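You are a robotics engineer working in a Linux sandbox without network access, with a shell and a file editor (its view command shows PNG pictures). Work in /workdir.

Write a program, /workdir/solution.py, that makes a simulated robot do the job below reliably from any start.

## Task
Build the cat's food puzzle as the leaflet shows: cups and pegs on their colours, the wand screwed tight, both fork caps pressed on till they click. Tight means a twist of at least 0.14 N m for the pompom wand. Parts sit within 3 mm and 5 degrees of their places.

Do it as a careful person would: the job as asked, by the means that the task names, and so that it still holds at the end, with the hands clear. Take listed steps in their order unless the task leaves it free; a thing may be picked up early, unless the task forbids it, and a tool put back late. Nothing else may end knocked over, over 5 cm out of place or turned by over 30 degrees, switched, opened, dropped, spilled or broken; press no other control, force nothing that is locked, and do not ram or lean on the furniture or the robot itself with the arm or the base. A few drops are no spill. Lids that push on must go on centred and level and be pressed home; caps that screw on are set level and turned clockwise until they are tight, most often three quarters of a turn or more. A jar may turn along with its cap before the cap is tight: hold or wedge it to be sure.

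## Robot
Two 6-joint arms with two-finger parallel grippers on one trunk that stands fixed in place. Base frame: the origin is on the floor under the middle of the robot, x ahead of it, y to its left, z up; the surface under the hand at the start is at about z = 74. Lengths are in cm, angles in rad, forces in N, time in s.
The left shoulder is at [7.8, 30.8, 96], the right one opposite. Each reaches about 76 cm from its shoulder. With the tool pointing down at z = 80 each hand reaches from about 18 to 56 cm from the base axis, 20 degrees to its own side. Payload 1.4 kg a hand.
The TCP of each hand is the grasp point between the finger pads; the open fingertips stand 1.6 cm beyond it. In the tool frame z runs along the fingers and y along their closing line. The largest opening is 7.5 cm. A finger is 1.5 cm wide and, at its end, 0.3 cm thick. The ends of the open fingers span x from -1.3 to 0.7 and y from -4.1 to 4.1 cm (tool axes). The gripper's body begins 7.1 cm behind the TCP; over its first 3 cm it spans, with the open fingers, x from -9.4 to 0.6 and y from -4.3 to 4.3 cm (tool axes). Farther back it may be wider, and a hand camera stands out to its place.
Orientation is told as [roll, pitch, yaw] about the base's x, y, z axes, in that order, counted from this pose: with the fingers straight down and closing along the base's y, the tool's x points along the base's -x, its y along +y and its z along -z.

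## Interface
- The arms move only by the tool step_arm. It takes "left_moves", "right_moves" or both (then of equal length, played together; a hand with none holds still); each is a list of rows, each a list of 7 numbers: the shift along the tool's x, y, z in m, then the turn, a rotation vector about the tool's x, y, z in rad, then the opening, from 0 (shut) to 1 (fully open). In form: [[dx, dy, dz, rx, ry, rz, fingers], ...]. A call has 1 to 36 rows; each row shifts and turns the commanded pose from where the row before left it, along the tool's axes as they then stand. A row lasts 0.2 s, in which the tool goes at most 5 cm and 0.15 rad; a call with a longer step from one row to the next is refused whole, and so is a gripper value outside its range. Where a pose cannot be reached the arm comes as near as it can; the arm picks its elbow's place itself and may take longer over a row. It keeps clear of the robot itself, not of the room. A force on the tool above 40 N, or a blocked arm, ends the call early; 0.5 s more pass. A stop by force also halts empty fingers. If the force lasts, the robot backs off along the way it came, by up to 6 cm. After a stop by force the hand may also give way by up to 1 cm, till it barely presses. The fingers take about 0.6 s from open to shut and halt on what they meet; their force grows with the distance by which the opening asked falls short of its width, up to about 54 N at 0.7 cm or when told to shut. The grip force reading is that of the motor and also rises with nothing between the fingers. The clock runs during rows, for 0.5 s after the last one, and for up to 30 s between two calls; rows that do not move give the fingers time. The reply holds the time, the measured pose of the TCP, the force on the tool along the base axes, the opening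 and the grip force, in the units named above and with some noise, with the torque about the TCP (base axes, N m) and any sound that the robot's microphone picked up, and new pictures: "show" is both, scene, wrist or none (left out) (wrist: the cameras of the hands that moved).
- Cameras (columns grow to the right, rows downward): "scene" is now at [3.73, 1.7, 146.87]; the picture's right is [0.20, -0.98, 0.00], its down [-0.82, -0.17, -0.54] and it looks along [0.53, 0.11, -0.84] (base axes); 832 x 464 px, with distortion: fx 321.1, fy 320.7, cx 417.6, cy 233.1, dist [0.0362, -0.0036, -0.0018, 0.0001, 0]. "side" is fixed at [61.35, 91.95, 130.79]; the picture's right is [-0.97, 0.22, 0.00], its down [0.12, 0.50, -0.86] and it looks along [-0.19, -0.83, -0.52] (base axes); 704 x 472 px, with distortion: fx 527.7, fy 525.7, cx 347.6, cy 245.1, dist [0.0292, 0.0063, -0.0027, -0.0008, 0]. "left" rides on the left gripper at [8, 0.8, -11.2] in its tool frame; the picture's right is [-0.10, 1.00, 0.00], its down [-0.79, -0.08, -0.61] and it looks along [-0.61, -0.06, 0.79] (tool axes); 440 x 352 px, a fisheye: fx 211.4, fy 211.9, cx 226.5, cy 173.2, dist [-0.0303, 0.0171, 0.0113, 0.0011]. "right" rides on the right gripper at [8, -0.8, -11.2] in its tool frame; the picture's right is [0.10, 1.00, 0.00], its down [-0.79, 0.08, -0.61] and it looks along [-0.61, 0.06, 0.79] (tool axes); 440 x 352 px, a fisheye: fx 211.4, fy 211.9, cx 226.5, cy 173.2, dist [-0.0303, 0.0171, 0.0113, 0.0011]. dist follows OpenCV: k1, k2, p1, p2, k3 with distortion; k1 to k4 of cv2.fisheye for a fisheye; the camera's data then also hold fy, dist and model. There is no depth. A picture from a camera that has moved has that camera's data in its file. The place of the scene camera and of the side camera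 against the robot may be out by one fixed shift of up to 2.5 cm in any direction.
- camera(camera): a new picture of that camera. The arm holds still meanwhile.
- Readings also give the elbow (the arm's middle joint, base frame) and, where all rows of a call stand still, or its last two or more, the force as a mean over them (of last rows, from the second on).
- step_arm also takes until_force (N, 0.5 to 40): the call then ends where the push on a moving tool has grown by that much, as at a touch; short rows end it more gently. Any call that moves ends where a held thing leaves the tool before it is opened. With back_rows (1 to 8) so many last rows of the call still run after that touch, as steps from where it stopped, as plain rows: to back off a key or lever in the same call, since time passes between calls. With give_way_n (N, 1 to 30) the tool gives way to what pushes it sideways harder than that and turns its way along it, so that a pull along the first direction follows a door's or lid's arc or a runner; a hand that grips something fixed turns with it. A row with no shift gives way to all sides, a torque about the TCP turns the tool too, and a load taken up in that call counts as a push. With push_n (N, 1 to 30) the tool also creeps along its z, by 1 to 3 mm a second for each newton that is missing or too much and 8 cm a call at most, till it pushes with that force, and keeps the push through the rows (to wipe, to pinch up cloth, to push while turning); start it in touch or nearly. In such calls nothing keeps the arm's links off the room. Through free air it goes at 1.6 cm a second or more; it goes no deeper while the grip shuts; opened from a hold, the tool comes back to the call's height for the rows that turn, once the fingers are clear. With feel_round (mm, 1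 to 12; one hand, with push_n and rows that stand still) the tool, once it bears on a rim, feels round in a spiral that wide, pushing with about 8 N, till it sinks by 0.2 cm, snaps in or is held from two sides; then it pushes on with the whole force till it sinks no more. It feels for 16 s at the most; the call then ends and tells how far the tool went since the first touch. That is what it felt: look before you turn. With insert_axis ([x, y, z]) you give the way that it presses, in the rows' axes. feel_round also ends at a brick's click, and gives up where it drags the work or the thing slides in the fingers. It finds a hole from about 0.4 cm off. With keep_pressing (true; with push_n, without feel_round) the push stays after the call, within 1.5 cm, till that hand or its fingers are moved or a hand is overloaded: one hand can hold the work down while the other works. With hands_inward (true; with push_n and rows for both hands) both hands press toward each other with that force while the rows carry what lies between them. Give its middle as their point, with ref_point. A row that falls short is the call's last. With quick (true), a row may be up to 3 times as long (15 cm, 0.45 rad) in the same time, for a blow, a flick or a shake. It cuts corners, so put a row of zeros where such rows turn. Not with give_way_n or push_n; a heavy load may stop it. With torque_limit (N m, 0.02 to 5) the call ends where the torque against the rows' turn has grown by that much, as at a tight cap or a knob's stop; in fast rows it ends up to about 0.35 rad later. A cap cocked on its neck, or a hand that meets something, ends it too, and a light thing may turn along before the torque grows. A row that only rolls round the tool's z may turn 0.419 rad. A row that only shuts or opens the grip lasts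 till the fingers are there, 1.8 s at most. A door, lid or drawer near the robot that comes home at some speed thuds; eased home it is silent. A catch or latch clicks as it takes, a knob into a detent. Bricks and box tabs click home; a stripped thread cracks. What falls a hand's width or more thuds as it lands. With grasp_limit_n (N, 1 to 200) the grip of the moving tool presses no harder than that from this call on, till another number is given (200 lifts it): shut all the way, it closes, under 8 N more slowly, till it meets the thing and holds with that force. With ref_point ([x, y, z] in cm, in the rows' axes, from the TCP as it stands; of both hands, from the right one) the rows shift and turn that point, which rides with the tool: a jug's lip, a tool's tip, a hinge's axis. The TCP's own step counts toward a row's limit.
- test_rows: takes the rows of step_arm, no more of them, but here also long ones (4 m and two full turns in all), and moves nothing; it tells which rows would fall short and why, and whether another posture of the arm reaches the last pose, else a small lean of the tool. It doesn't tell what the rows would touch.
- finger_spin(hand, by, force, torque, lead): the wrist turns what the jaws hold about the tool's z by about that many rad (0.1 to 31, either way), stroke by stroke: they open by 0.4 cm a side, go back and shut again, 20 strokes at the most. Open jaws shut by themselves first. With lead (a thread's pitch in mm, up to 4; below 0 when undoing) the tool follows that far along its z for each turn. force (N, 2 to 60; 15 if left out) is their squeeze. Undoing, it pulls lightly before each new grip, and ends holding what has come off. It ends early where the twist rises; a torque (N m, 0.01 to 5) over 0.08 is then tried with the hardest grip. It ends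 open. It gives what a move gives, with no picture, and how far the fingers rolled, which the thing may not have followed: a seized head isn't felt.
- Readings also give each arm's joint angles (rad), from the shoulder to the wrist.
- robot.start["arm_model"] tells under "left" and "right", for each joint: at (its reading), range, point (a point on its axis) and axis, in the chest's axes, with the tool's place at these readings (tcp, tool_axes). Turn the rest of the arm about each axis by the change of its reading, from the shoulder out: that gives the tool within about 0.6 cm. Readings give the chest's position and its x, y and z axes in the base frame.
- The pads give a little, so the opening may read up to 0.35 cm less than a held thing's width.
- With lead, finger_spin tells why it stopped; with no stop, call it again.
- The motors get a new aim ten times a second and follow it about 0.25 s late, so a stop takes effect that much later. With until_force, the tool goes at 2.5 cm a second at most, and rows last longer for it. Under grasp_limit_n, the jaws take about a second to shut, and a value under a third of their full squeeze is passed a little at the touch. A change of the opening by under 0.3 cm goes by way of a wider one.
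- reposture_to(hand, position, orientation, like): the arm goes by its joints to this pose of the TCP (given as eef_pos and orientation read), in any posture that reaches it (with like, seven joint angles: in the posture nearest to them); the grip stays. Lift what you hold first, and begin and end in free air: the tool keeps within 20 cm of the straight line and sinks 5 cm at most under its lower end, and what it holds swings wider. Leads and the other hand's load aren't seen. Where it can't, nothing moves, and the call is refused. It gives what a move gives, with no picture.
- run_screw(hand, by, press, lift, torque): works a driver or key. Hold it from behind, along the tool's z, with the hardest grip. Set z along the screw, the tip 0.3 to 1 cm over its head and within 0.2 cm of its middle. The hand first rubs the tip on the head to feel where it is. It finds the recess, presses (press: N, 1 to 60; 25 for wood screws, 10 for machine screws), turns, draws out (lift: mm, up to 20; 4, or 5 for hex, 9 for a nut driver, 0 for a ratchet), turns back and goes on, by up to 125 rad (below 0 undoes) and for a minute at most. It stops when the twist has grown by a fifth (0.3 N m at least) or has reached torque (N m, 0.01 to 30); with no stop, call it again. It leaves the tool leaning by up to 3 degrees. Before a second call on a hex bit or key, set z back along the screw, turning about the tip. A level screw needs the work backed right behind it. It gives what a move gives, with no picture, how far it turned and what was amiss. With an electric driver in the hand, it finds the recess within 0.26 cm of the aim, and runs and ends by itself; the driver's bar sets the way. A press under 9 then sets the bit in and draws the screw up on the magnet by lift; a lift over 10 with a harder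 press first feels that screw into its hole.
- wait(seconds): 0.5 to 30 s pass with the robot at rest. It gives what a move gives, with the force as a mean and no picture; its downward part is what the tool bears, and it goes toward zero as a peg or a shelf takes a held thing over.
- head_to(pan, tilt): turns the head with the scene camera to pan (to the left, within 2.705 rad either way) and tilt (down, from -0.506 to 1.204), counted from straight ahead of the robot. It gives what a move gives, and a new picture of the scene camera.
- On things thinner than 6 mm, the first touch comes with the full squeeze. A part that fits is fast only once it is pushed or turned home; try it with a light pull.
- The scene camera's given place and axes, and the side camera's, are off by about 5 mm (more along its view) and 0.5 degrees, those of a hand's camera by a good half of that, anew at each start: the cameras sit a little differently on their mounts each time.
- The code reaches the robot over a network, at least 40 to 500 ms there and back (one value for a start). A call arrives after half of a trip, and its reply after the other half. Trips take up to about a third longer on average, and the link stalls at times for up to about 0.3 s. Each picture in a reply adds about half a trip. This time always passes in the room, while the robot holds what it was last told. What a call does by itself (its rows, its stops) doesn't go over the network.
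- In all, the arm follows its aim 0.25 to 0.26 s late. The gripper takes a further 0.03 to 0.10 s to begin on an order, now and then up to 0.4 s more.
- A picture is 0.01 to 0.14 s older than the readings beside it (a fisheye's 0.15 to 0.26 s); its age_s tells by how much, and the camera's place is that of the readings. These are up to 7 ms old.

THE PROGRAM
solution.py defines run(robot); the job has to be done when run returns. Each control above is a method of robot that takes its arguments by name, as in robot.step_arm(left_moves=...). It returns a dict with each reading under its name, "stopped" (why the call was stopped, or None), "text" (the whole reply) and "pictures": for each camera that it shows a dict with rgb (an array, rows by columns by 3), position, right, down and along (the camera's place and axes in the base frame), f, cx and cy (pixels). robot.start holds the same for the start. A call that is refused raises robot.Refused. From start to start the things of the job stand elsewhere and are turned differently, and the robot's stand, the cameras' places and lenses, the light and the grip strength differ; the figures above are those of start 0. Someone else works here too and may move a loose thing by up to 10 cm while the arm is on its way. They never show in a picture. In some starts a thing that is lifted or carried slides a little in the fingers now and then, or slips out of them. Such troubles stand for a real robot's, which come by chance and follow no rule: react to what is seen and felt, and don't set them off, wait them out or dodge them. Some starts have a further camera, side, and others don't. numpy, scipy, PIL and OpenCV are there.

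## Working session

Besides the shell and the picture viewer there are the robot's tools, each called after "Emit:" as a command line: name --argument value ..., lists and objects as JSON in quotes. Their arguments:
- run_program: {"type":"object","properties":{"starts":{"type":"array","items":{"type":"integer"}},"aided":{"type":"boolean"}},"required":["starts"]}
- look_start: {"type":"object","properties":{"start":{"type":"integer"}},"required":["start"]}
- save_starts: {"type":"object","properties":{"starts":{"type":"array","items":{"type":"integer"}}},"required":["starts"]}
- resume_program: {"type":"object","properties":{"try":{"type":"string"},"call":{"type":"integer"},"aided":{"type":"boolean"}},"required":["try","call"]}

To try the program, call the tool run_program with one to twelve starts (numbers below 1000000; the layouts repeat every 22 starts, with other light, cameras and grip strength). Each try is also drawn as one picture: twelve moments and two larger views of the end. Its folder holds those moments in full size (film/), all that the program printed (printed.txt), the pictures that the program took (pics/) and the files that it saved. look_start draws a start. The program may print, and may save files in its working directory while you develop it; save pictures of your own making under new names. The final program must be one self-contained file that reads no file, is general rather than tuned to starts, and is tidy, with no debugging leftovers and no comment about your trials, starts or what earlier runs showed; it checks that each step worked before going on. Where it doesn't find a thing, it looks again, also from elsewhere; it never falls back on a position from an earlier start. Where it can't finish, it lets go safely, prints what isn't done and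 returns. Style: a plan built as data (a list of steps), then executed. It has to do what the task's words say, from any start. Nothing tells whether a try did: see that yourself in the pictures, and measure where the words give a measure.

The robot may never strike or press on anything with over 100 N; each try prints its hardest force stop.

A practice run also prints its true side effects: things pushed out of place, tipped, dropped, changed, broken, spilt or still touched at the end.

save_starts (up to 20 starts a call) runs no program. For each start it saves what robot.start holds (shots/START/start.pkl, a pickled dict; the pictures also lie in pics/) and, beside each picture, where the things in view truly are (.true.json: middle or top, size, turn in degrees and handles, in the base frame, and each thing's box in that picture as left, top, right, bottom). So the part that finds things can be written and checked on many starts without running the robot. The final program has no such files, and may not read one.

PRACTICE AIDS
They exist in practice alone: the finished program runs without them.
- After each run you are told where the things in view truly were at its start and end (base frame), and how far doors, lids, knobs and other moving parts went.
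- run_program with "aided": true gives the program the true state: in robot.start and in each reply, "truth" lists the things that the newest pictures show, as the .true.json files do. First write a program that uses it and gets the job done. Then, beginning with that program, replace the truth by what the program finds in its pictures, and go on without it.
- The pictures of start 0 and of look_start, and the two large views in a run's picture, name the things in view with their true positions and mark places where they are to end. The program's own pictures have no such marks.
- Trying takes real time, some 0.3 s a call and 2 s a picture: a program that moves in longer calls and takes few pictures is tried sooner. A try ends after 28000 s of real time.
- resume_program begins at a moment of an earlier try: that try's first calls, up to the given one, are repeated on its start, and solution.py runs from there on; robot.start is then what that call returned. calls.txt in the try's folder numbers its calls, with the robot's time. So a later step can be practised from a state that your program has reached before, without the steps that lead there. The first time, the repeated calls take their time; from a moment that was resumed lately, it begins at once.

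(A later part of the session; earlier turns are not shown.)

```bash
cd /workdir && cat src/f_plan.py
```

```text
# ----------------------------------------------------------------------------- grasps and routes

TIP, OPEN, LET_GO, WATCHING = 1.6, 7.5, 0.9, 1.0
LENS, LENS_TILT = np.array([8.0, 0.0, -11.1]), 0.66
SLENDER = ("wand", "fork", "fence", "short peg", "tall peg")


@functools.cache
def hand_balls(side, width):
    """The hand as balls (x, y, z, radius) in the tool's frame."""
    balls = []
    for z in np.arange(TIP - 0.1, -5.3, -0.5):
        thick = np.interp(-z, (-1.6, 0.5, 2.5, 4.4, 5.3), (0.3, 0.6, 1.3, 2.1, 2.9))
        back = np.interp(-z, (-1.6, 0.5, 2.5, 4.4, 5.3), (-0.6, -2.2, -3.8, -6.2, -7.4))
        r = min(0.3, thick / 4)
        balls += [(x, s * (width / 2 + y), z, r) for x in np.linspace(back + r, 0.65 - r, round(1.8 - 1.3 * back))
                  for y in (r, thick - r) for s in (-1, 1)]
    for z, half in ((-5.8, max(4.3, width / 2 + 3)), (-6.7, max(4.3, width / 2 + 3)), (-7.8, 4.3), (-9.4, 4.3)):
        balls += [(x, y, z, 0.5) for x in np.linspace(-8.9, 0.15, 11) for y in np.linspace(0.5 - half, half - 0.5, 10)
                  if z > -6 or abs(y) > half - 0.6 or abs(x + 4.4) > 4.4]
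    balls += [(-4.4, 0, z, 3.5) for z in (-11, -13.5, -16, -19)] + [(x, 0, -19.5, 4.0) for x in (-7.5, -10)]
    balls += [(x, 0.1 * x * SIDE[side], -12.5, 1.1) for x in (0, 1.7, 3.4, 5.1, 6.5)]
    camera = pose(ry(-LENS_TILT), (8.8, 0.8 * SIDE[side], -12.2))
    balls += [(*apply(camera, corner), 0.75) for corner in itertools.product((-0.7, 0.7), repeat=3)]
    return np.array(balls, float)


def placed(balls, T):
    return np.c_[apply(T, balls[:, :3]), balls[:, 3]]


def least_gaps(balls, poses, things, floor=TABLE):
    """For each of many poses, the least gap that some balls have there."""
    if not len(poses):
        return np.zeros(0)
    middles = balls[:, :3] @ poses[:, :3, :3].transpose(0, 2, 1) + poses[:, None, :3, 3]
    return gaps(np.c_[middles.reshape(-1, 3), np.tile(balls[:, 3], len(poses))], things, floor=floor).reshape(len(poses), -1).min(1)


def arm_balls(side, T):
    _, elbow, wrist = forward(side, joints(side, T)[0])
    return np.array([(*(wrist + (elbow - wrist) * t), 4.5) for t in np.linspace(0, 1, 7)])


def gaps(balls, things, most=2.5, floor=TABLE):
    """Each ball's least gap to the things or the floor."""
    least = np.minimum(most, balls[:, 2] - balls[:, 3] - floor)
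    low, high = (balls[:, :3] - balls[:, 3:]).min(0), (balls[:, :3] + balls[:, 3:]).max(0)
    for thing in things:
        middle, within = thing.middle, thing.shape.radius + thing.berth + most
        if norm(middle - np.clip(middle, low, high)) < within:
            near = np.flatnonzero(np.linalg.norm(balls[:, :3] - middle, axis=1) - balls[:, 3] < within)
            if len(near):
                gap = thing.shape.distance(apply(inv(thing.T), balls[near, :3])) - balls[near, 3] - thing.berth
                least[near] = np.minimum(least[near], gap)
    return least


def clearance(balls, things, most=2.5, floor=TABLE):
    return gaps(balls, things, most, floor).min()


def in_sight(points):
    """Whether points, given in the tool's frame, show well in the hand's camera, beside the fingers when these are nearly shut."""
    rays = unit(points - LENS)
    across, down, ahead = (rays @ ry(-LENS_TILT))[:, [1, 0, 2]].T
    return (abs(across) < 0.9 * ahead) & (abs(down) < 0.65 * ahead) & ((down > 0.2 * ahead) | (abs(across) > 0.42 * ahead - 0.5 * down))


@functools.cache
def watching_poses():
    """Poses of the tool from which its camera has the origin in sight, from all round."""
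    poses = []
    for slope, far, aside, tilt, roll in np.random.default_rng(0).uniform((0.4, 14, -1.1, -0.2, -0.5), (1.25, 30, 1.1, 1.3, 0.5), (1100, 5)):
        R = tool_axes(aside, tilt) @ rz(roll)
        T = pose(R, -far * ry(slope)[:, 0] - R @ LENS)
        if in_sight(inv(T)[None, :3, 3])[0]:
            poses.append(T)
    return np.array([at(0, 0, 0, bearing * DEG) @ T for bearing in range(0, 360, 20) for T in poses])


@dataclass(eq=False)
class Grasp:
    """The tool's pose in a part's frame, the width that it holds, how much wider it opens, and what speaks against it.

    across is the part's direction that the shutting fingers bring into line with theirs. They may end narrower than the width by slack."""
    G: np.ndarray
    width: float
    play: float
    cost: float = 0.0
    across: np.ndarray = None
    slack: float = 0.85


def fan(yaw, point, width, play, cost=0.0, tilts=(-30, -15, 0, 10, 20, 30, 37, 44, 50, 55, 60), back=0.5, spin=0, skew=0):
    """Grasps round one closing line. The point lies between the pads, by back nearer to their ends than the TCP."""
    across = rx(np.clip(spin, -30, 30) * DEG) @ tool_axes(yaw * DEG)[:, 1]
    return [Grasp(pose(rx(spin * DEG) @ tool_axes((yaw + skew) * DEG, t * DEG), point) @ at(0, 0, -back), width, play, cost, across)
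            for t in tilts]


def grasps_for(kind):
    """The grasps for a part that stands upright."""
    def at_tips(point, width, play, back):
        return fan(0, point, width, play, 1.2 + 8 * (back - 1.1), (44, 50, 54, 57, 60, 63, 66), back)

    if kind == "wand":
        return fan(0, (0, 0, 11.5), 2.7, 1.8, tilts=(0, 10, 20, 30, 37, 44, 50, 55, 60), back=0.1)
    if kind == "fork":
        return fan(90, (0, 0, 4.7), 1.0, 1.6, 1.3) + fan(0, (0, 0, 5.4), 3.6, 1.4) + fan(0, (0, 0, 6.6), 3.6, 1.2, 0.6)
    if kind == "fence":
        return [g for y in (0, -2.2, 2.2) for g in fan(90, (0, y, 2.9), 0.6, 1.4, 0.3 * abs(y))]
    if kind == "cup":
        return fan(0, (0, 0, 2.7), 4.1, 1.2)
    if kind == "lid":
        return fan(0, (0, 0, 2.5), 1.6, 1.5) + at_tips((0, 0, 2.7), 1.6, 1.5, 1.1)
    if kind == "cap":
        askew = [g for skew in (-25, 0, 25) for g in fan(90, (0, -1.1, 1.1), 1.6, 2.4, 2.0, (44, 50, 54), 1.0, skew=skew)]
        return fan(0, (0, 0, 1.7), 4.2, 1.2) + fan(90, (0, 0, 1.4), 1.6, 1.4, 0.3) + askew
    if kind == "drum":
        tilts = (-15, 0, 15, 30, 40, 48, 55)
        level = [g for x in (0, -2.6) for g in fan(0, (x, 0, 0), 4.9, 1.6, 0.3 * abs(x), tilts)]
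        return level + [g for x in (0, -2.6) for spin in (-37, -30, 30, 37)
                        for g in fan(0, (x, 0, 0), 4.5, 1.2, 0.3 * abs(x) + 0.1 * abs(spin) - 2.5, tilts, 1.3, spin)]
    z = 3.3 if kind == "short peg" else 5.2
    return fan(0, (0, 0, z), 1.6, 1.4, back=0.2) + [g for back in (1.1, 1.35) for g in at_tips((0, 0, z + 0.6), 1.6, 1.6, back)]


def rescues_for(kind):
    """The further grasps for a part that has fallen."""
    def sideways(z, width, below, cost=0.5):
        """For a part that lies: the fingertips end so far below its middle."""
        outs = [(s * t, s * (TIP * math.sin(t * DEG) + 0.6 * abs(math.cos(t * DEG)) - below))
                for t in (45, 52, 60, 75, 90, 105, 120, 135) for s in (-1, 1)]
        return [g for t, out in outs for g in fan(0, (-out, 0, z), width, 1.4, cost, (t,), 0)]

    def tipped(grasps, turn):
        M = turned(np.eye(4), np.array(turn) * DEG, SHAPES[kind].middle)
        return [Grasp(M @ g.G, g.width, g.play, g.cost + 0.3, M[:3, :3] @ g.across) for g in grasps]

    if kind == "wand":
        return sideways(4.5, 0.82, 1.0) + sideways(7.5, 0.82, 1.0, 1.0)
    if kind == "fork":
        return sideways(2.0, 3.6, 0.3) + sideways(4.7, 3.6, 0.3) + tipped(sideways(2.0, 1.0, 1.3) + sideways(4.5, 1.0, 1.3), (0, 0, 90))
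    if kind == "fence":
        edgewise = [g for z in (-0.6, 2.2, 5.0) for g in sideways(z, 4.0, 0.15)]
        return tipped(edgewise, (90, 0, 0)) + tipped(grasps_for(kind), (0, 180, 0))
    if kind == "cup":
        return sideways(2.2, 4.1, 0.9) + sideways(0.8, 4.1, 0.9) + tipped(grasps_for(kind), (0, 180, 0))
    if kind == "lid":
        return fan(0, (0, 0, 0.87), 4.5, 1.4, 0.5, range(60, 301, 15), 0.7)
    if kind == "cap":
        flat = fan(0, (0, 0, 1.7), 4.2, 1.2) + fan(90, (0, 0, 1.4), 1.6, 1.4, 0.3)
        return [g for turn in (90, 180, 270) for g in tipped(flat, (0, turn, 0))] + tipped(sideways(0.75, 1.6, 0.0), (0, 0, 90))
    if kind == "drum":
        return []
    height = SHAPES[kind].corners[:, 2].max()
    return sideways(height - 1.2, 1.6, 0.6) + sideways(1.8, 1.6, 0.6) + tipped(fan(0, (0, 0, height - 1.9), 1.6, 1.4), (0, 180, 0))


KINDS = [kind for kind in SHAPES if kind not in ("board", "holder", "leaflet")]
GRASPS = {kind: grasps_for(kind) for kind in KINDS}
RESCUES = {kind: rescues_for(kind) for kind in KINDS}


def way_out(tool):
    """The steepest direction in which open fingers can leave a part without brushing it."""
    return unit(UP - tool[:3, 1] * tool[2, 1])


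@dataclass(eq=False)
class Seat:
    """A place for a part: its pose on the carrier (none: in the room) and how far it sinks on its way in.

    via holds the shifts and turns, in the seat's own frame, that the part goes through besides; it comes in at the first."""
    local: np.ndarray
    carrier: Thing = None
    depth: float = 0.0
    cost: float = 0.0
    via: tuple = ()

    @property
    def T(self):
        return self.local if self.carrier is None else self.carrier.T @ self.local

    def entry(self, turn):
        return self.T @ self.via[0] @ turn if self.via else raised(self.T @ turn, self.depth + 0.35)


FEET = {"fork": (0.5, 1.8), "fence": (0.3, 4.2), "cap": (0.56, 1.87), "cup": 2.05, "lid": 1.75, "short peg": 0.46, "tall peg": 0.46}


@dataclass
class Hook:
    """A way into a seat with one corner of the part's foot ahead, in the seat's frame.

    The part is tilted for that corner to be lowest, lands short of the seat's wall and is drawn along pull."""
    corner: np.ndarray
    tilt: np.ndarray
    pull: np.ndarray
    short: np.ndarray

    @staticmethod
    def of(kind, direction, lean=1.0):
        half, d = np.r_[np.broadcast_to(FEET[kind], 2), 1], np.r_[direction, 0.0]
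        pull = -d if kind == "cap" else d
        return Hook(half * d, np.cross(UP, lean * np.minimum(0.22 / half, 11 * DEG) * d), pull, np.minimum(0.7 * half, 0.4) * pull)

    def at(self, corner, lean=1.0):
        """The part's pose with its corner at a point."""
        return shifted(turned(np.eye(4), lean * self.tilt, self.corner), corner - self.corner)

    def poses(self, depth):
        """The poses before it lands and after it has been drawn."""
        return self.at(self.corner - self.short + (depth + 0.3) * UP), self.at(self.corner + 0.1 * self.pull + (depth - 0.25) * UP)


def symmetries(kind, T):
    """The turns that leave a part at this pose as good as it is."""
    if kind in ROUND:
        return np.array([at(0, 0, 0, k * 10 * DEG) for k in range(36)])
    spins = range(-70, 71, 7) if kind == "drum" and T[2, 3] > TABLE + 6 else (0,)
    return np.array([pose(rz(yaw) @ rx(spin * DEG)) for yaw in (0, math.pi) for spin in spins])


class Choice:
    """The ways in which one hand can hold a part at one seat with given grasps. Obstacles are looked at only on demand."""

    def __init__(self, world, side, kind, seat, grasps, things):
        self.side, self.kind, self.grasps, self.things = side, kind, grasps, things
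        self.offsets, self.play = world.errors(side)[:6], LET_GO if seat.depth else OPEN
        self.surface = seat.T[2, 3] + seat.depth if seat.depth else 0.0
        self.variants = seat.T @ symmetries(kind, seat.T)
        self.tools = self.variants[None] @ np.array([g.G for g in grasps])[:, None]
        self.via = [seat.T @ M @ inv(seat.T) for M in seat.via]
        self.strain = self.strains(np.eye(4))
        self.hindrance = np.full(self.strain.shape, np.nan)

    def strains(self, move):
        """How awkward each way is for the arm if the seat is first moved like this."""
        tools = move @ self.tools
        spare = np.min([room(self.side, move @ M @ self.tools, self.offsets) for M in [np.eye(4), at(0, 0, 4.5)] + self.via], 0)
        lean, slant = np.arccos(np.clip(-tools[..., 2, 2], -1, 1)), abs(tools[..., 2, 1])
        askew = joints(self.side, tools)[0][..., 4:] - (math.pi / 2, 0)
        blind = np.maximum(0, self.surface + 4.5 - (tools @ (*LENS, 1))[..., 2])
        strain = 4 * np.exp(-np.maximum(spare, 0) / 1.2) + 0.6 * lean**2 + 0.1 * np.sum(askew**2, -1) + slant + 0.4 * blind
        return np.where((spare > 0.1) & (slant < 0.9), strain, np.inf)

    def bounds(self):
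        return (self.strain + np.nan_to_num(self.hindrance, posinf=np.inf)).min(1)

    def best(self, extra=0.0, strain=None):
        """The least cost, given an extra cost for each grasp, with the indices of its grasp and its variant."""
        strain = (self.strain if strain is None else strain) + np.reshape(extra, (-1, 1))
        while True:
            costs = strain + np.nan_to_num(self.hindrance, posinf=np.inf)
            g, s = np.unravel_index(costs.argmin(), costs.shape)
            if np.isinf(costs[g, s]) or not np.isnan(self.hindrance[g, s]):
                return costs[g, s], g, s
            grasp, tool = self.grasps[g], self.tools[g, s]
            hand = placed(hand_balls(self.side, round(grasp.width + min(grasp.play, self.play), 1)), tool)
            shut = placed(hand_balls(self.side, round(grasp.width, 1)), tool)
            if np.isfinite(self.strain[g, s]):
                hand = np.vstack([hand, arm_balls(self.side, tool)])
            swept = [hand + (*h * way_out(tool), 0) for h in (0, 1.5, 3.5, 6)] + [placed(shut, M) for M in self.via]
            gap = clearance(np.vstack(swept), self.things, 1.2)
            self.hindrance[g, s] = 3 * math.exp(-gap / 0.3) if gap > 0.08 else np.inf

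    def ranked(self, extra):
        """The cost and the indices of each grasp's best way, the cheapest first."""
        extra = np.array(extra, float)
        while np.isfinite((found := self.best(extra))[0]):
            yield found
            extra[found[1]] = np.inf

    def variant(self, g):
        return self.variants[self.best(np.where(np.arange(len(self.grasps)) == g, 0, np.inf))[2]]


def is_free(world, seat, part):
    """Whether a part has room at a seat."""
    corners = apply(seat.T, part.shape.corners)
    others = [p for p in world.parts if p is not part and p.T is not None]
    loose = [p for p in others if p.carrier is None and not upright(p.T)]
    return all(norm((p.T - seat.T)[:3, 3]) > 1.0 for p in others) and clearance(np.c_[corners, np.zeros(len(corners))], loose, floor=0) > 0


def free_spots(world, part):
    """Free places on the table, well apart, each with the room that is left round a part there."""
    spots = np.array([(x, y, TABLE + 1) for x in range(27, 62, 3) for y in range(-42, 52, 3)], float)
    rooms = np.min([t.shape.distance(apply(inv(t.T), spots)) for t in world.things(without=[part])], 0) - min(part.shape.radius, 5.5)
    taken = []
    for i in np.argsort(abs(spots[:, 1]) - 5 * np.minimum(rooms, 4)):
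        if rooms[i] > 1.5 and all(norm(spots[i, :2] - p) > 8 for p, _ in taken) and len(taken) < 16:
            taken.append((spots[i, :2], rooms[i]))
    return taken


def resting_places(world, part):
    """Where a part can be put down on its way: free holes and slots, and free parts of the table."""
< truncated 26 characters >.holder, HOLDER_TOP - T[2, 3], 1.0) for T in HOLDER_PLACES.get(part.kind.replace("short", "tall"), ())]
    if "peg" in part.kind:
        seats += [Seat(at(*p, SUNK), world.board, 1.2, 1.0) for holes in PEG_HOLES.values() for p in holes]
    if part.kind in ("fork", "fence"):
        seats += [Seat(at(*p, SUNK), world.board, 1.2, 1.0) for p in (FORK_SLOTS if part.kind == "fork" else FENCE_SLOTS)]
    topples, yaws = part.kind in SLENDER, (0,) if part.kind in ROUND else range(0, 180, 30)
    return [seat for seat in seats if is_free(world, seat, part)] + [
        Seat(standing(part.kind, *spot, yaw * DEG), cost=1.0 + 4 * topples + 3 / free) for spot, free in free_spots(world, part) for yaw in yaws]


@functools.cache
def meeting_poses(side):
    """Poses in which a hand may hold out a part for the other."""
    samples = np.random.default_rng(0).uniform((28, -10, 87, -0.6, 0, -2), (48, 10, 100, 2.0, 1.9, 2), (2500, 6))
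    poses = np.array([pose(tool_axes(-SIDE[side] * yaw, tilt) @ rz(roll), (x, y, z)) for x, y, z, yaw, tilt, roll in samples])
    return poses[np.minimum(room(side, poses, np.zeros(6)), room(side, poses @ at(0, 0, -5), np.zeros(6))) > 3]


@dataclass
class Meeting:
    """A hand-over: the part's pose, the grasp of the hand that takes it with the turn that it refers to, and where the part goes next."""
    T: np.ndarray
    grasp: Grasp
    turn: np.ndarray
    seat: Seat


def place_to_meet(world, part, side, hold, tool, width):
    """Where one hand can hold out a part for the other to take it with the tool at this pose on it: the cost and the part's pose."""
    other, things = OTHER[side], world.obstacles(without=[part])
    givers = meeting_poses(side)
    takers = givers @ inv(hold.G) @ tool
    spare = np.min([room(other, takers @ at(0, 0, -back), world.errors(other)[:6]) for back in (0, 6)], 0)
    apart = np.linalg.norm(((givers - takers) @ (-4.4, 0, -24, 1))[:, :2], axis=1)
    costs = 3 * np.exp(-spare / 3) + 0.04 * (givers[:, 2, 3] - 87) + 3 * np.exp(-(apart - 14) / 5)
    for i in np.argsort(np.where(spare > 1.5, costs, np.inf))[:min(12, np.sum(spare > 1.5))]:
        giver = np.r_[placed(hand_balls(side, round(hold.width + 1.5, 1)), givers[i]), arm_balls(side, givers[i])]
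        taker = np.r_[placed(hand_balls(other, round(width, 1)), takers[i]), arm_balls(other, takers[i])]
        limbs = [whole_arm(s, T, width)[-2:] for s, T in ((other, takers[i]), (side, givers[i]))]
        if clearance(np.r_[giver, taker], things, 3.5) > 3 and min(clearance(giver, limbs[0]), clearance(taker, limbs[1])) > 0.5:
            return costs[i], givers[i] @ inv(hold.G)
    return np.inf, None


def best_meeting(world, part, side, holds, seats):
    """The cheapest hand-over from a hand with one of the holds, each a cost and a grasp, on the way to one of the seats.

    Returns the cost, the hold's grasp and the meeting."""
    other, grasps, things, best = OTHER[side], GRASPS[part.kind], world.obstacles(without=[part]), (np.inf, None, None)
    takes = [(cost + seat.cost, grasps[g], seat) for seat in seats
             for cost, g, _ in itertools.islice(Choice(world, other, part.kind, seat, grasps, things).ranked([g.cost for g in grasps]), 14)]
    takes = {grasp: (cost, grasp, seat) for cost, grasp, seat in sorted(takes, key=lambda entry: -entry[0])}.values()
    for (first, hold), (second, grasp, seat) in sorted(itertools.product(holds, takes), key=lambda pair: pair[0][0] + pair[1][0]):
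        if first + second + 0.8 > best[0]:
            break
        width = grasp.width + grasp.play + 0.6
        giver = whole_hand(hold.G, hold.width, 0.0)
        leaving = [t for back in (0, 2.5) for t in whole_hand(hold.G @ at(0, 0, -back), hold.width + 1.2, 0.0)]
        for turn in symmetries(part.kind, np.eye(4))[::3 if part.kind in ROUND else 1]:
            tool = turn @ grasp.G
            gap = clearance(placed(hand_balls(other, round(grasp.width, 1)), tool), leaving, 1.2, -np.inf)
            if gap > 0.25:
                coming = np.vstack([placed(hand_balls(other, round(width, 1)), tool @ at(0, 0, -back)) for back in (0, 2.5, 5)])
                gap = min(gap, clearance(coming, giver, 1.2, -np.inf))
            if gap > 0.25 and first + second + 3 * math.exp(-gap / 0.4) < best[0]:
                cost, T = place_to_meet(world, part, side, hold, tool, width)
                best = min(best, (first + second + 3 * math.exp(-gap / 0.4) + cost, hold, Meeting(T, grasp, turn, seat)), key=lambda entry: entry[0])
    return best


@dataclass
class Leg:
    """One carry: the hand, its grasp, the turn of the part's frame that the grasp refers to, where the part goes and whether it changes hands."""
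    side: str
    grasp: Grasp
    turn: np.ndarray
    seat: Seat
    handed: bool = False


def grasps_of(part):
    return GRASPS[part.kind] + ([] if upright(part.T) else RESCUES[part.kind])


def route_by_hand_over(world, part, goal, shunned):
    """The cheapest way to bring a part to its seat, or else to a resting place, with a change of hands: its cost and its leg."""
    grasps, things, holds, best = grasps_of(part), world.obstacles(without=[part]), {}, (np.inf, [])
    for side in SIDE:
        choice = Choice(world, side, part.kind, Seat(part.T), grasps, things)
        ways = itertools.islice(choice.ranked([g.cost + 2 * shunned.count((side, g)) for g in grasps]), 14)
        holds[side] = {grasps[g]: (cost, inv(part.T) @ choice.variants[s]) for cost, g, s in ways}
    for fee, seats in ((4.0, lambda: [goal]), (7.0, lambda: [] if upright(part.T) else resting_places(world, part)[:24])):
        for side in SIDE:
            if holds[side] and fee + 2 < best[0]:
                cost, grasp, meeting = best_meeting(world, part, side, [(c, g) for g, (c, _) in holds[side].items()], seats())
                if fee + cost < best[0]:
                    best = (fee + cost, [Leg(side, grasp, holds[side][grasp][1], meeting.seat, True)])
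    return best


def route(world, part, goal, shunned=(), carries=(1, 2, 3)):
    """The cheapest way to bring a part to its seat in so many carries: its cost and its legs."""
    grasps, things = grasps_of(part), world.obstacles(without=[part])
    seats, choices = [Seat(part.T), goal], []
    penalty = np.array([[g.cost + 2 * shunned.count((side, g)) for g in grasps] for side in SIDE]).ravel()
    best = (np.inf, [])
    for count in carries:
        if best[0] < 3.0 * count - 1:
            break
        if count > 1 and len(seats) == 2:
            seats += resting_places(world, part)
        choices += [[Choice(world, side, part.kind, seat, grasps, things) for side in SIDE] for seat in seats[len(choices):]]
        table = np.array([np.concatenate([c.bounds() for c in pair]) for pair in choices])
        stay = np.array([np.inf, np.inf] + [seat.cost for seat in seats[2:]])
        while True:
            first, last = (table + table[0] + penalty).min(1) + stay, (table + table[1] + penalty).min(1) + stay
            if count == 1:
                stops = []
            elif count == 2:
                stops = [np.argmin(first + last - np.where(np.isinf(stay), 0, stay))]
            else:
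                a, b = np.argsort(first)[:30], np.argsort(last)[:30]
                middle = (table[a, None] + table[b] + penalty).min(2)
                i, j = np.unravel_index((first[a, None] + last[b] + middle).argmin(), middle.shape)
                stops = [a[i], b[j]]
            path, total, legs, before = [0, *stops, 1], stay[stops].sum(), [], table.copy()
            for start, end in zip(path, path[1:]):
                costs = before[start] + before[end] + penalty
                total += costs.min()
                hand, g = divmod(costs.argmin(), len(grasps))
                for node in (end, start):
                    variant = choices[node][hand].variant(g)
                    table[node, costs.argmin()] = choices[node][hand].bounds()[g]
                legs.append(Leg(list(SIDE)[hand], grasps[g], inv(seats[start].T) @ variant, seats[end]))
            if total >= best[0]:
                break
            if np.array_equal(table, before):
                best = (total, legs)
                break
    return best


@functools.cache
def filling(kind):
    """Points that fill a part, those of them that lie along its core, and the directions in which it lies flat between the pads."""
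    solids, corners = SHAPES[kind].solids, SHAPES[kind].corners
    points = np.random.default_rng(0).uniform(corners.min(0), corners.max(0), (20000, 3))
    depths = -np.array([solid.distance(points) for solid in solids])
    core = (depths > np.maximum(0.22, 0.72 * depths.max(1, keepdims=True))).any(0)
    flats = np.array([turn[:3, :3] @ g.across for turn in symmetries(kind, np.eye(4)) for g in GRASPS[kind] + RESCUES[kind]])
    return points[depths.max(0) > 0][:1500], points[core], np.unique(flats.round(3), axis=0)


def makeshift_route(world, part, goal, shunned):
    """Any grasp, however askew, with which a part can be taken to where it is easier to get at: its cost and its leg."""
    things, (points, core, flats) = world.obstacles(without=[part]), filling(part.kind)
    dice, best, n = np.random.default_rng(len(shunned)), (np.inf, []), 30000
    for side in SIDE:
        aside, lean, roll, x, z = dice.uniform((-1, -0.4, -1, -0.5, 0.1), (1, 1.25, 1, 0.1, 1.2), (n, 5)).T
        yaw = math.atan2(*(part.middle - arm_base(side))[1::-1]) + 2 * aside**3
        tools, held = np.tile(np.eye(4), (n, 1, 1)), apply(part.T, core[dice.integers(len(core), size=n)])
        tools[:, :3, :3] = Rotation.from_euler("ZYZ", np.c_[yaw, -lean, 2 * roll**3]).as_matrix() @ DOWN
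        tools[:, :3, 3] = held - x[:, None] * tools[:, :3, 0] - z[:, None] * tools[:, :3, 2]
        spare = np.min([room(side, at(0, 0, lift) @ tools, world.errors(side)[:6]) for lift in (0, 4.5)], 0)
        along = abs(tools[:, :3, 1] @ part.T[:3, :3] @ flats.T)
        skew, slant = np.arccos(np.clip(along.max(1), 0, 1)), abs(tools[:, 2, 1])
        costs = (skew / (35 * DEG)) ** 2 + 0.3 * np.linalg.norm(held - part.middle, axis=1) + 2 * np.exp(-abs(spare) / 0.5) + z**2 + slant
        order = np.argsort(costs)[((spare > 0.1) & (skew < 60 * DEG) & (slant < 0.7))[np.argsort(costs)]]
        hand = hand_balls(side, 2.5)
        order = order[least_gaps(np.r_[hand[:10], hand[10::50], hand[-8:]], tools[order], things) > -0.1]
        for i in order[:500]:
            if costs[i] > best[0]:
                break
            local = apply(inv(tools[i]) @ part.T, points)
            between_pads = local[(local[:, 2] < TIP + 0.3) & (local[:, 0] < 0.9) & (local[:, 0] > 0.85 * local[:, 2] - 2.2), 1]
            width, tool = round(np.ptp(between_pads) + 0.1, 1), tools[i] @ at(0, (between_pads.max() + between_pads.min()) / 2, 0)
            hand = np.vstack([placed(hand_balls(side, round(width + 1.0, 1)), tool), arm_balls(side, tool)])
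            gap = clearance(np.vstack([hand + (*h * way_out(tool), 0) for h in (0, 1.5, 3.5, 6)]), things + [part], 1.0)
            if gap > 0.08 and width < OPEN - 1.0:
                grasp = Grasp(inv(part.T) @ tool, width, 1.0, across=flats[along[i].argmax()], slack=width)
                best = min(best, (costs[i] + 3 * math.exp(-gap / 0.3), [Leg(side, grasp, np.eye(4), None)]), key=lambda entry: entry[0])
    return 12.0 + best[0], best[1]


# ----------------------------------------------------------------------------- where the board should lie

BOARD_GYRATION = 10.5
PINCHES = [Seat(at(u, -9.6, BOARD_TOP + 0.15, math.pi)) for u, _ in CUP_WELLS.values()]
PINCH_GRASPS = [Grasp(pose(tool_axes(0, t * DEG)) @ at(0, 0, -0.5), 1.8, 1.8) for t in (0, 10, 20, 30)]


def dragged(T, point, shift, steps=8):
    """The poses that a sliding board goes through when one of its points is pulled straight by shift."""
    way = [T]
    for _ in range(steps):
        lever, d = way[-1][:3, :3] @ point * (1, 1, 0), np.r_[shift / steps, 0]
        turn = np.cross(lever, d) / (BOARD_GYRATION**2 + lever @ lever)
        way.append(shifted(turned(way[-1], turn, apply(way[-1], point)), d))
    return way


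def sweeps_clear(world, way):
    """Whether the board can slide through these poses without meeting anything."""
    board = world.board
    others = [t for t in world.obstacles(without=[board]) if t.carrier is not board]
    corners = np.concatenate([apply(t.T, s.points[::3]) for t in others for s in t.shape.solids])
    corners = corners[corners[:, 2] < TABLE + BOARD_TOP] * (1, 1, 0) + (0, 0, TABLE - 1)
    gaps = [np.max(abs(apply(inv(T), corners)[:, :2]) - (16, 10.5), 1) for T in way]
    edges = np.concatenate([apply(T, board.shape.corners) for T in way])
    return edges[:, 0].min() > 20 and np.all(np.array(gaps) > np.minimum(gaps[0] - 0.15, np.linspace(0.8, 1.8, len(way))[:, None]))


def best_drag(world, jobs):
    """How to drag the board so that the jobs, each a part's kind with its alternative seats, get easier.

    Returns the hand, the tool's pose in the board's frame and the board's way, or nothing if it had best stay."""
    board, things, rows = world.board, [world.board, TRUNK], []
    for kind, seats in jobs:
        grasps = GRASPS[kind]
        fetch = np.min([[Choice(world, side, kind, Seat(p.T), grasps, [TRUNK]).bounds() for side in SIDE] for p in world.parts if p.kind == kind], 0)
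        extra = np.minimum(fetch - fetch.min(), 4.0 if kind in ("fence", "wand") else 1.0) if np.isfinite(fetch.min()) else np.zeros(fetch.shape)
        rows.append([(Choice(world, side, kind, seat, grasps, things), e + [g.cost for g in grasps]) for side, e in zip(SIDE, extra) for seat in seats])
        things = things + [Thing(kind, SHAPES[kind], "wood", seats[0].T)]

    def burden(T):
        move = T @ inv(board.T)
        return sum(min(15, *(choice.best(extra, choice.strains(move))[0] for choice, extra in row)) ** 1.3 for row in rows)

    options = [(burden(board.T) - 2.5, None)]
    for pinch in PINCHES:
        for length, direction in itertools.product((3, 5, 7.5, 10, 13), circle(1, 12)):
            way = dragged(board.T, pinch.local[:3, 3], length * direction)
            if sweeps_clear(world, way):
                moved = between(board.T, way[-1])
                options.append((burden(way[-1]) + 0.3 * norm(moved[3:]) + 0.05 * abs(moved[2]) / DEG, (pinch, way)))
    for _, drag in sorted(options, key=lambda entry: entry[0]):
        if drag is None:
            break
        pinch, way = drag
        via = [inv(board.T @ pinch.local) @ T @ pinch.local for T in way[2::2]]
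        seat, near = Seat(pinch.local, board, via=via), world.obstacles(without=[board])
        choices = [Choice(world, side, "board", seat, PINCH_GRASPS, near) for side in SIDE]
        (cost, g, s), choice = min(((c.best(), c) for c in choices), key=lambda entry: entry[0][0])
        if cost < 3.5:
            return choice.side, inv(board.T) @ choice.tools[g, s], way
```

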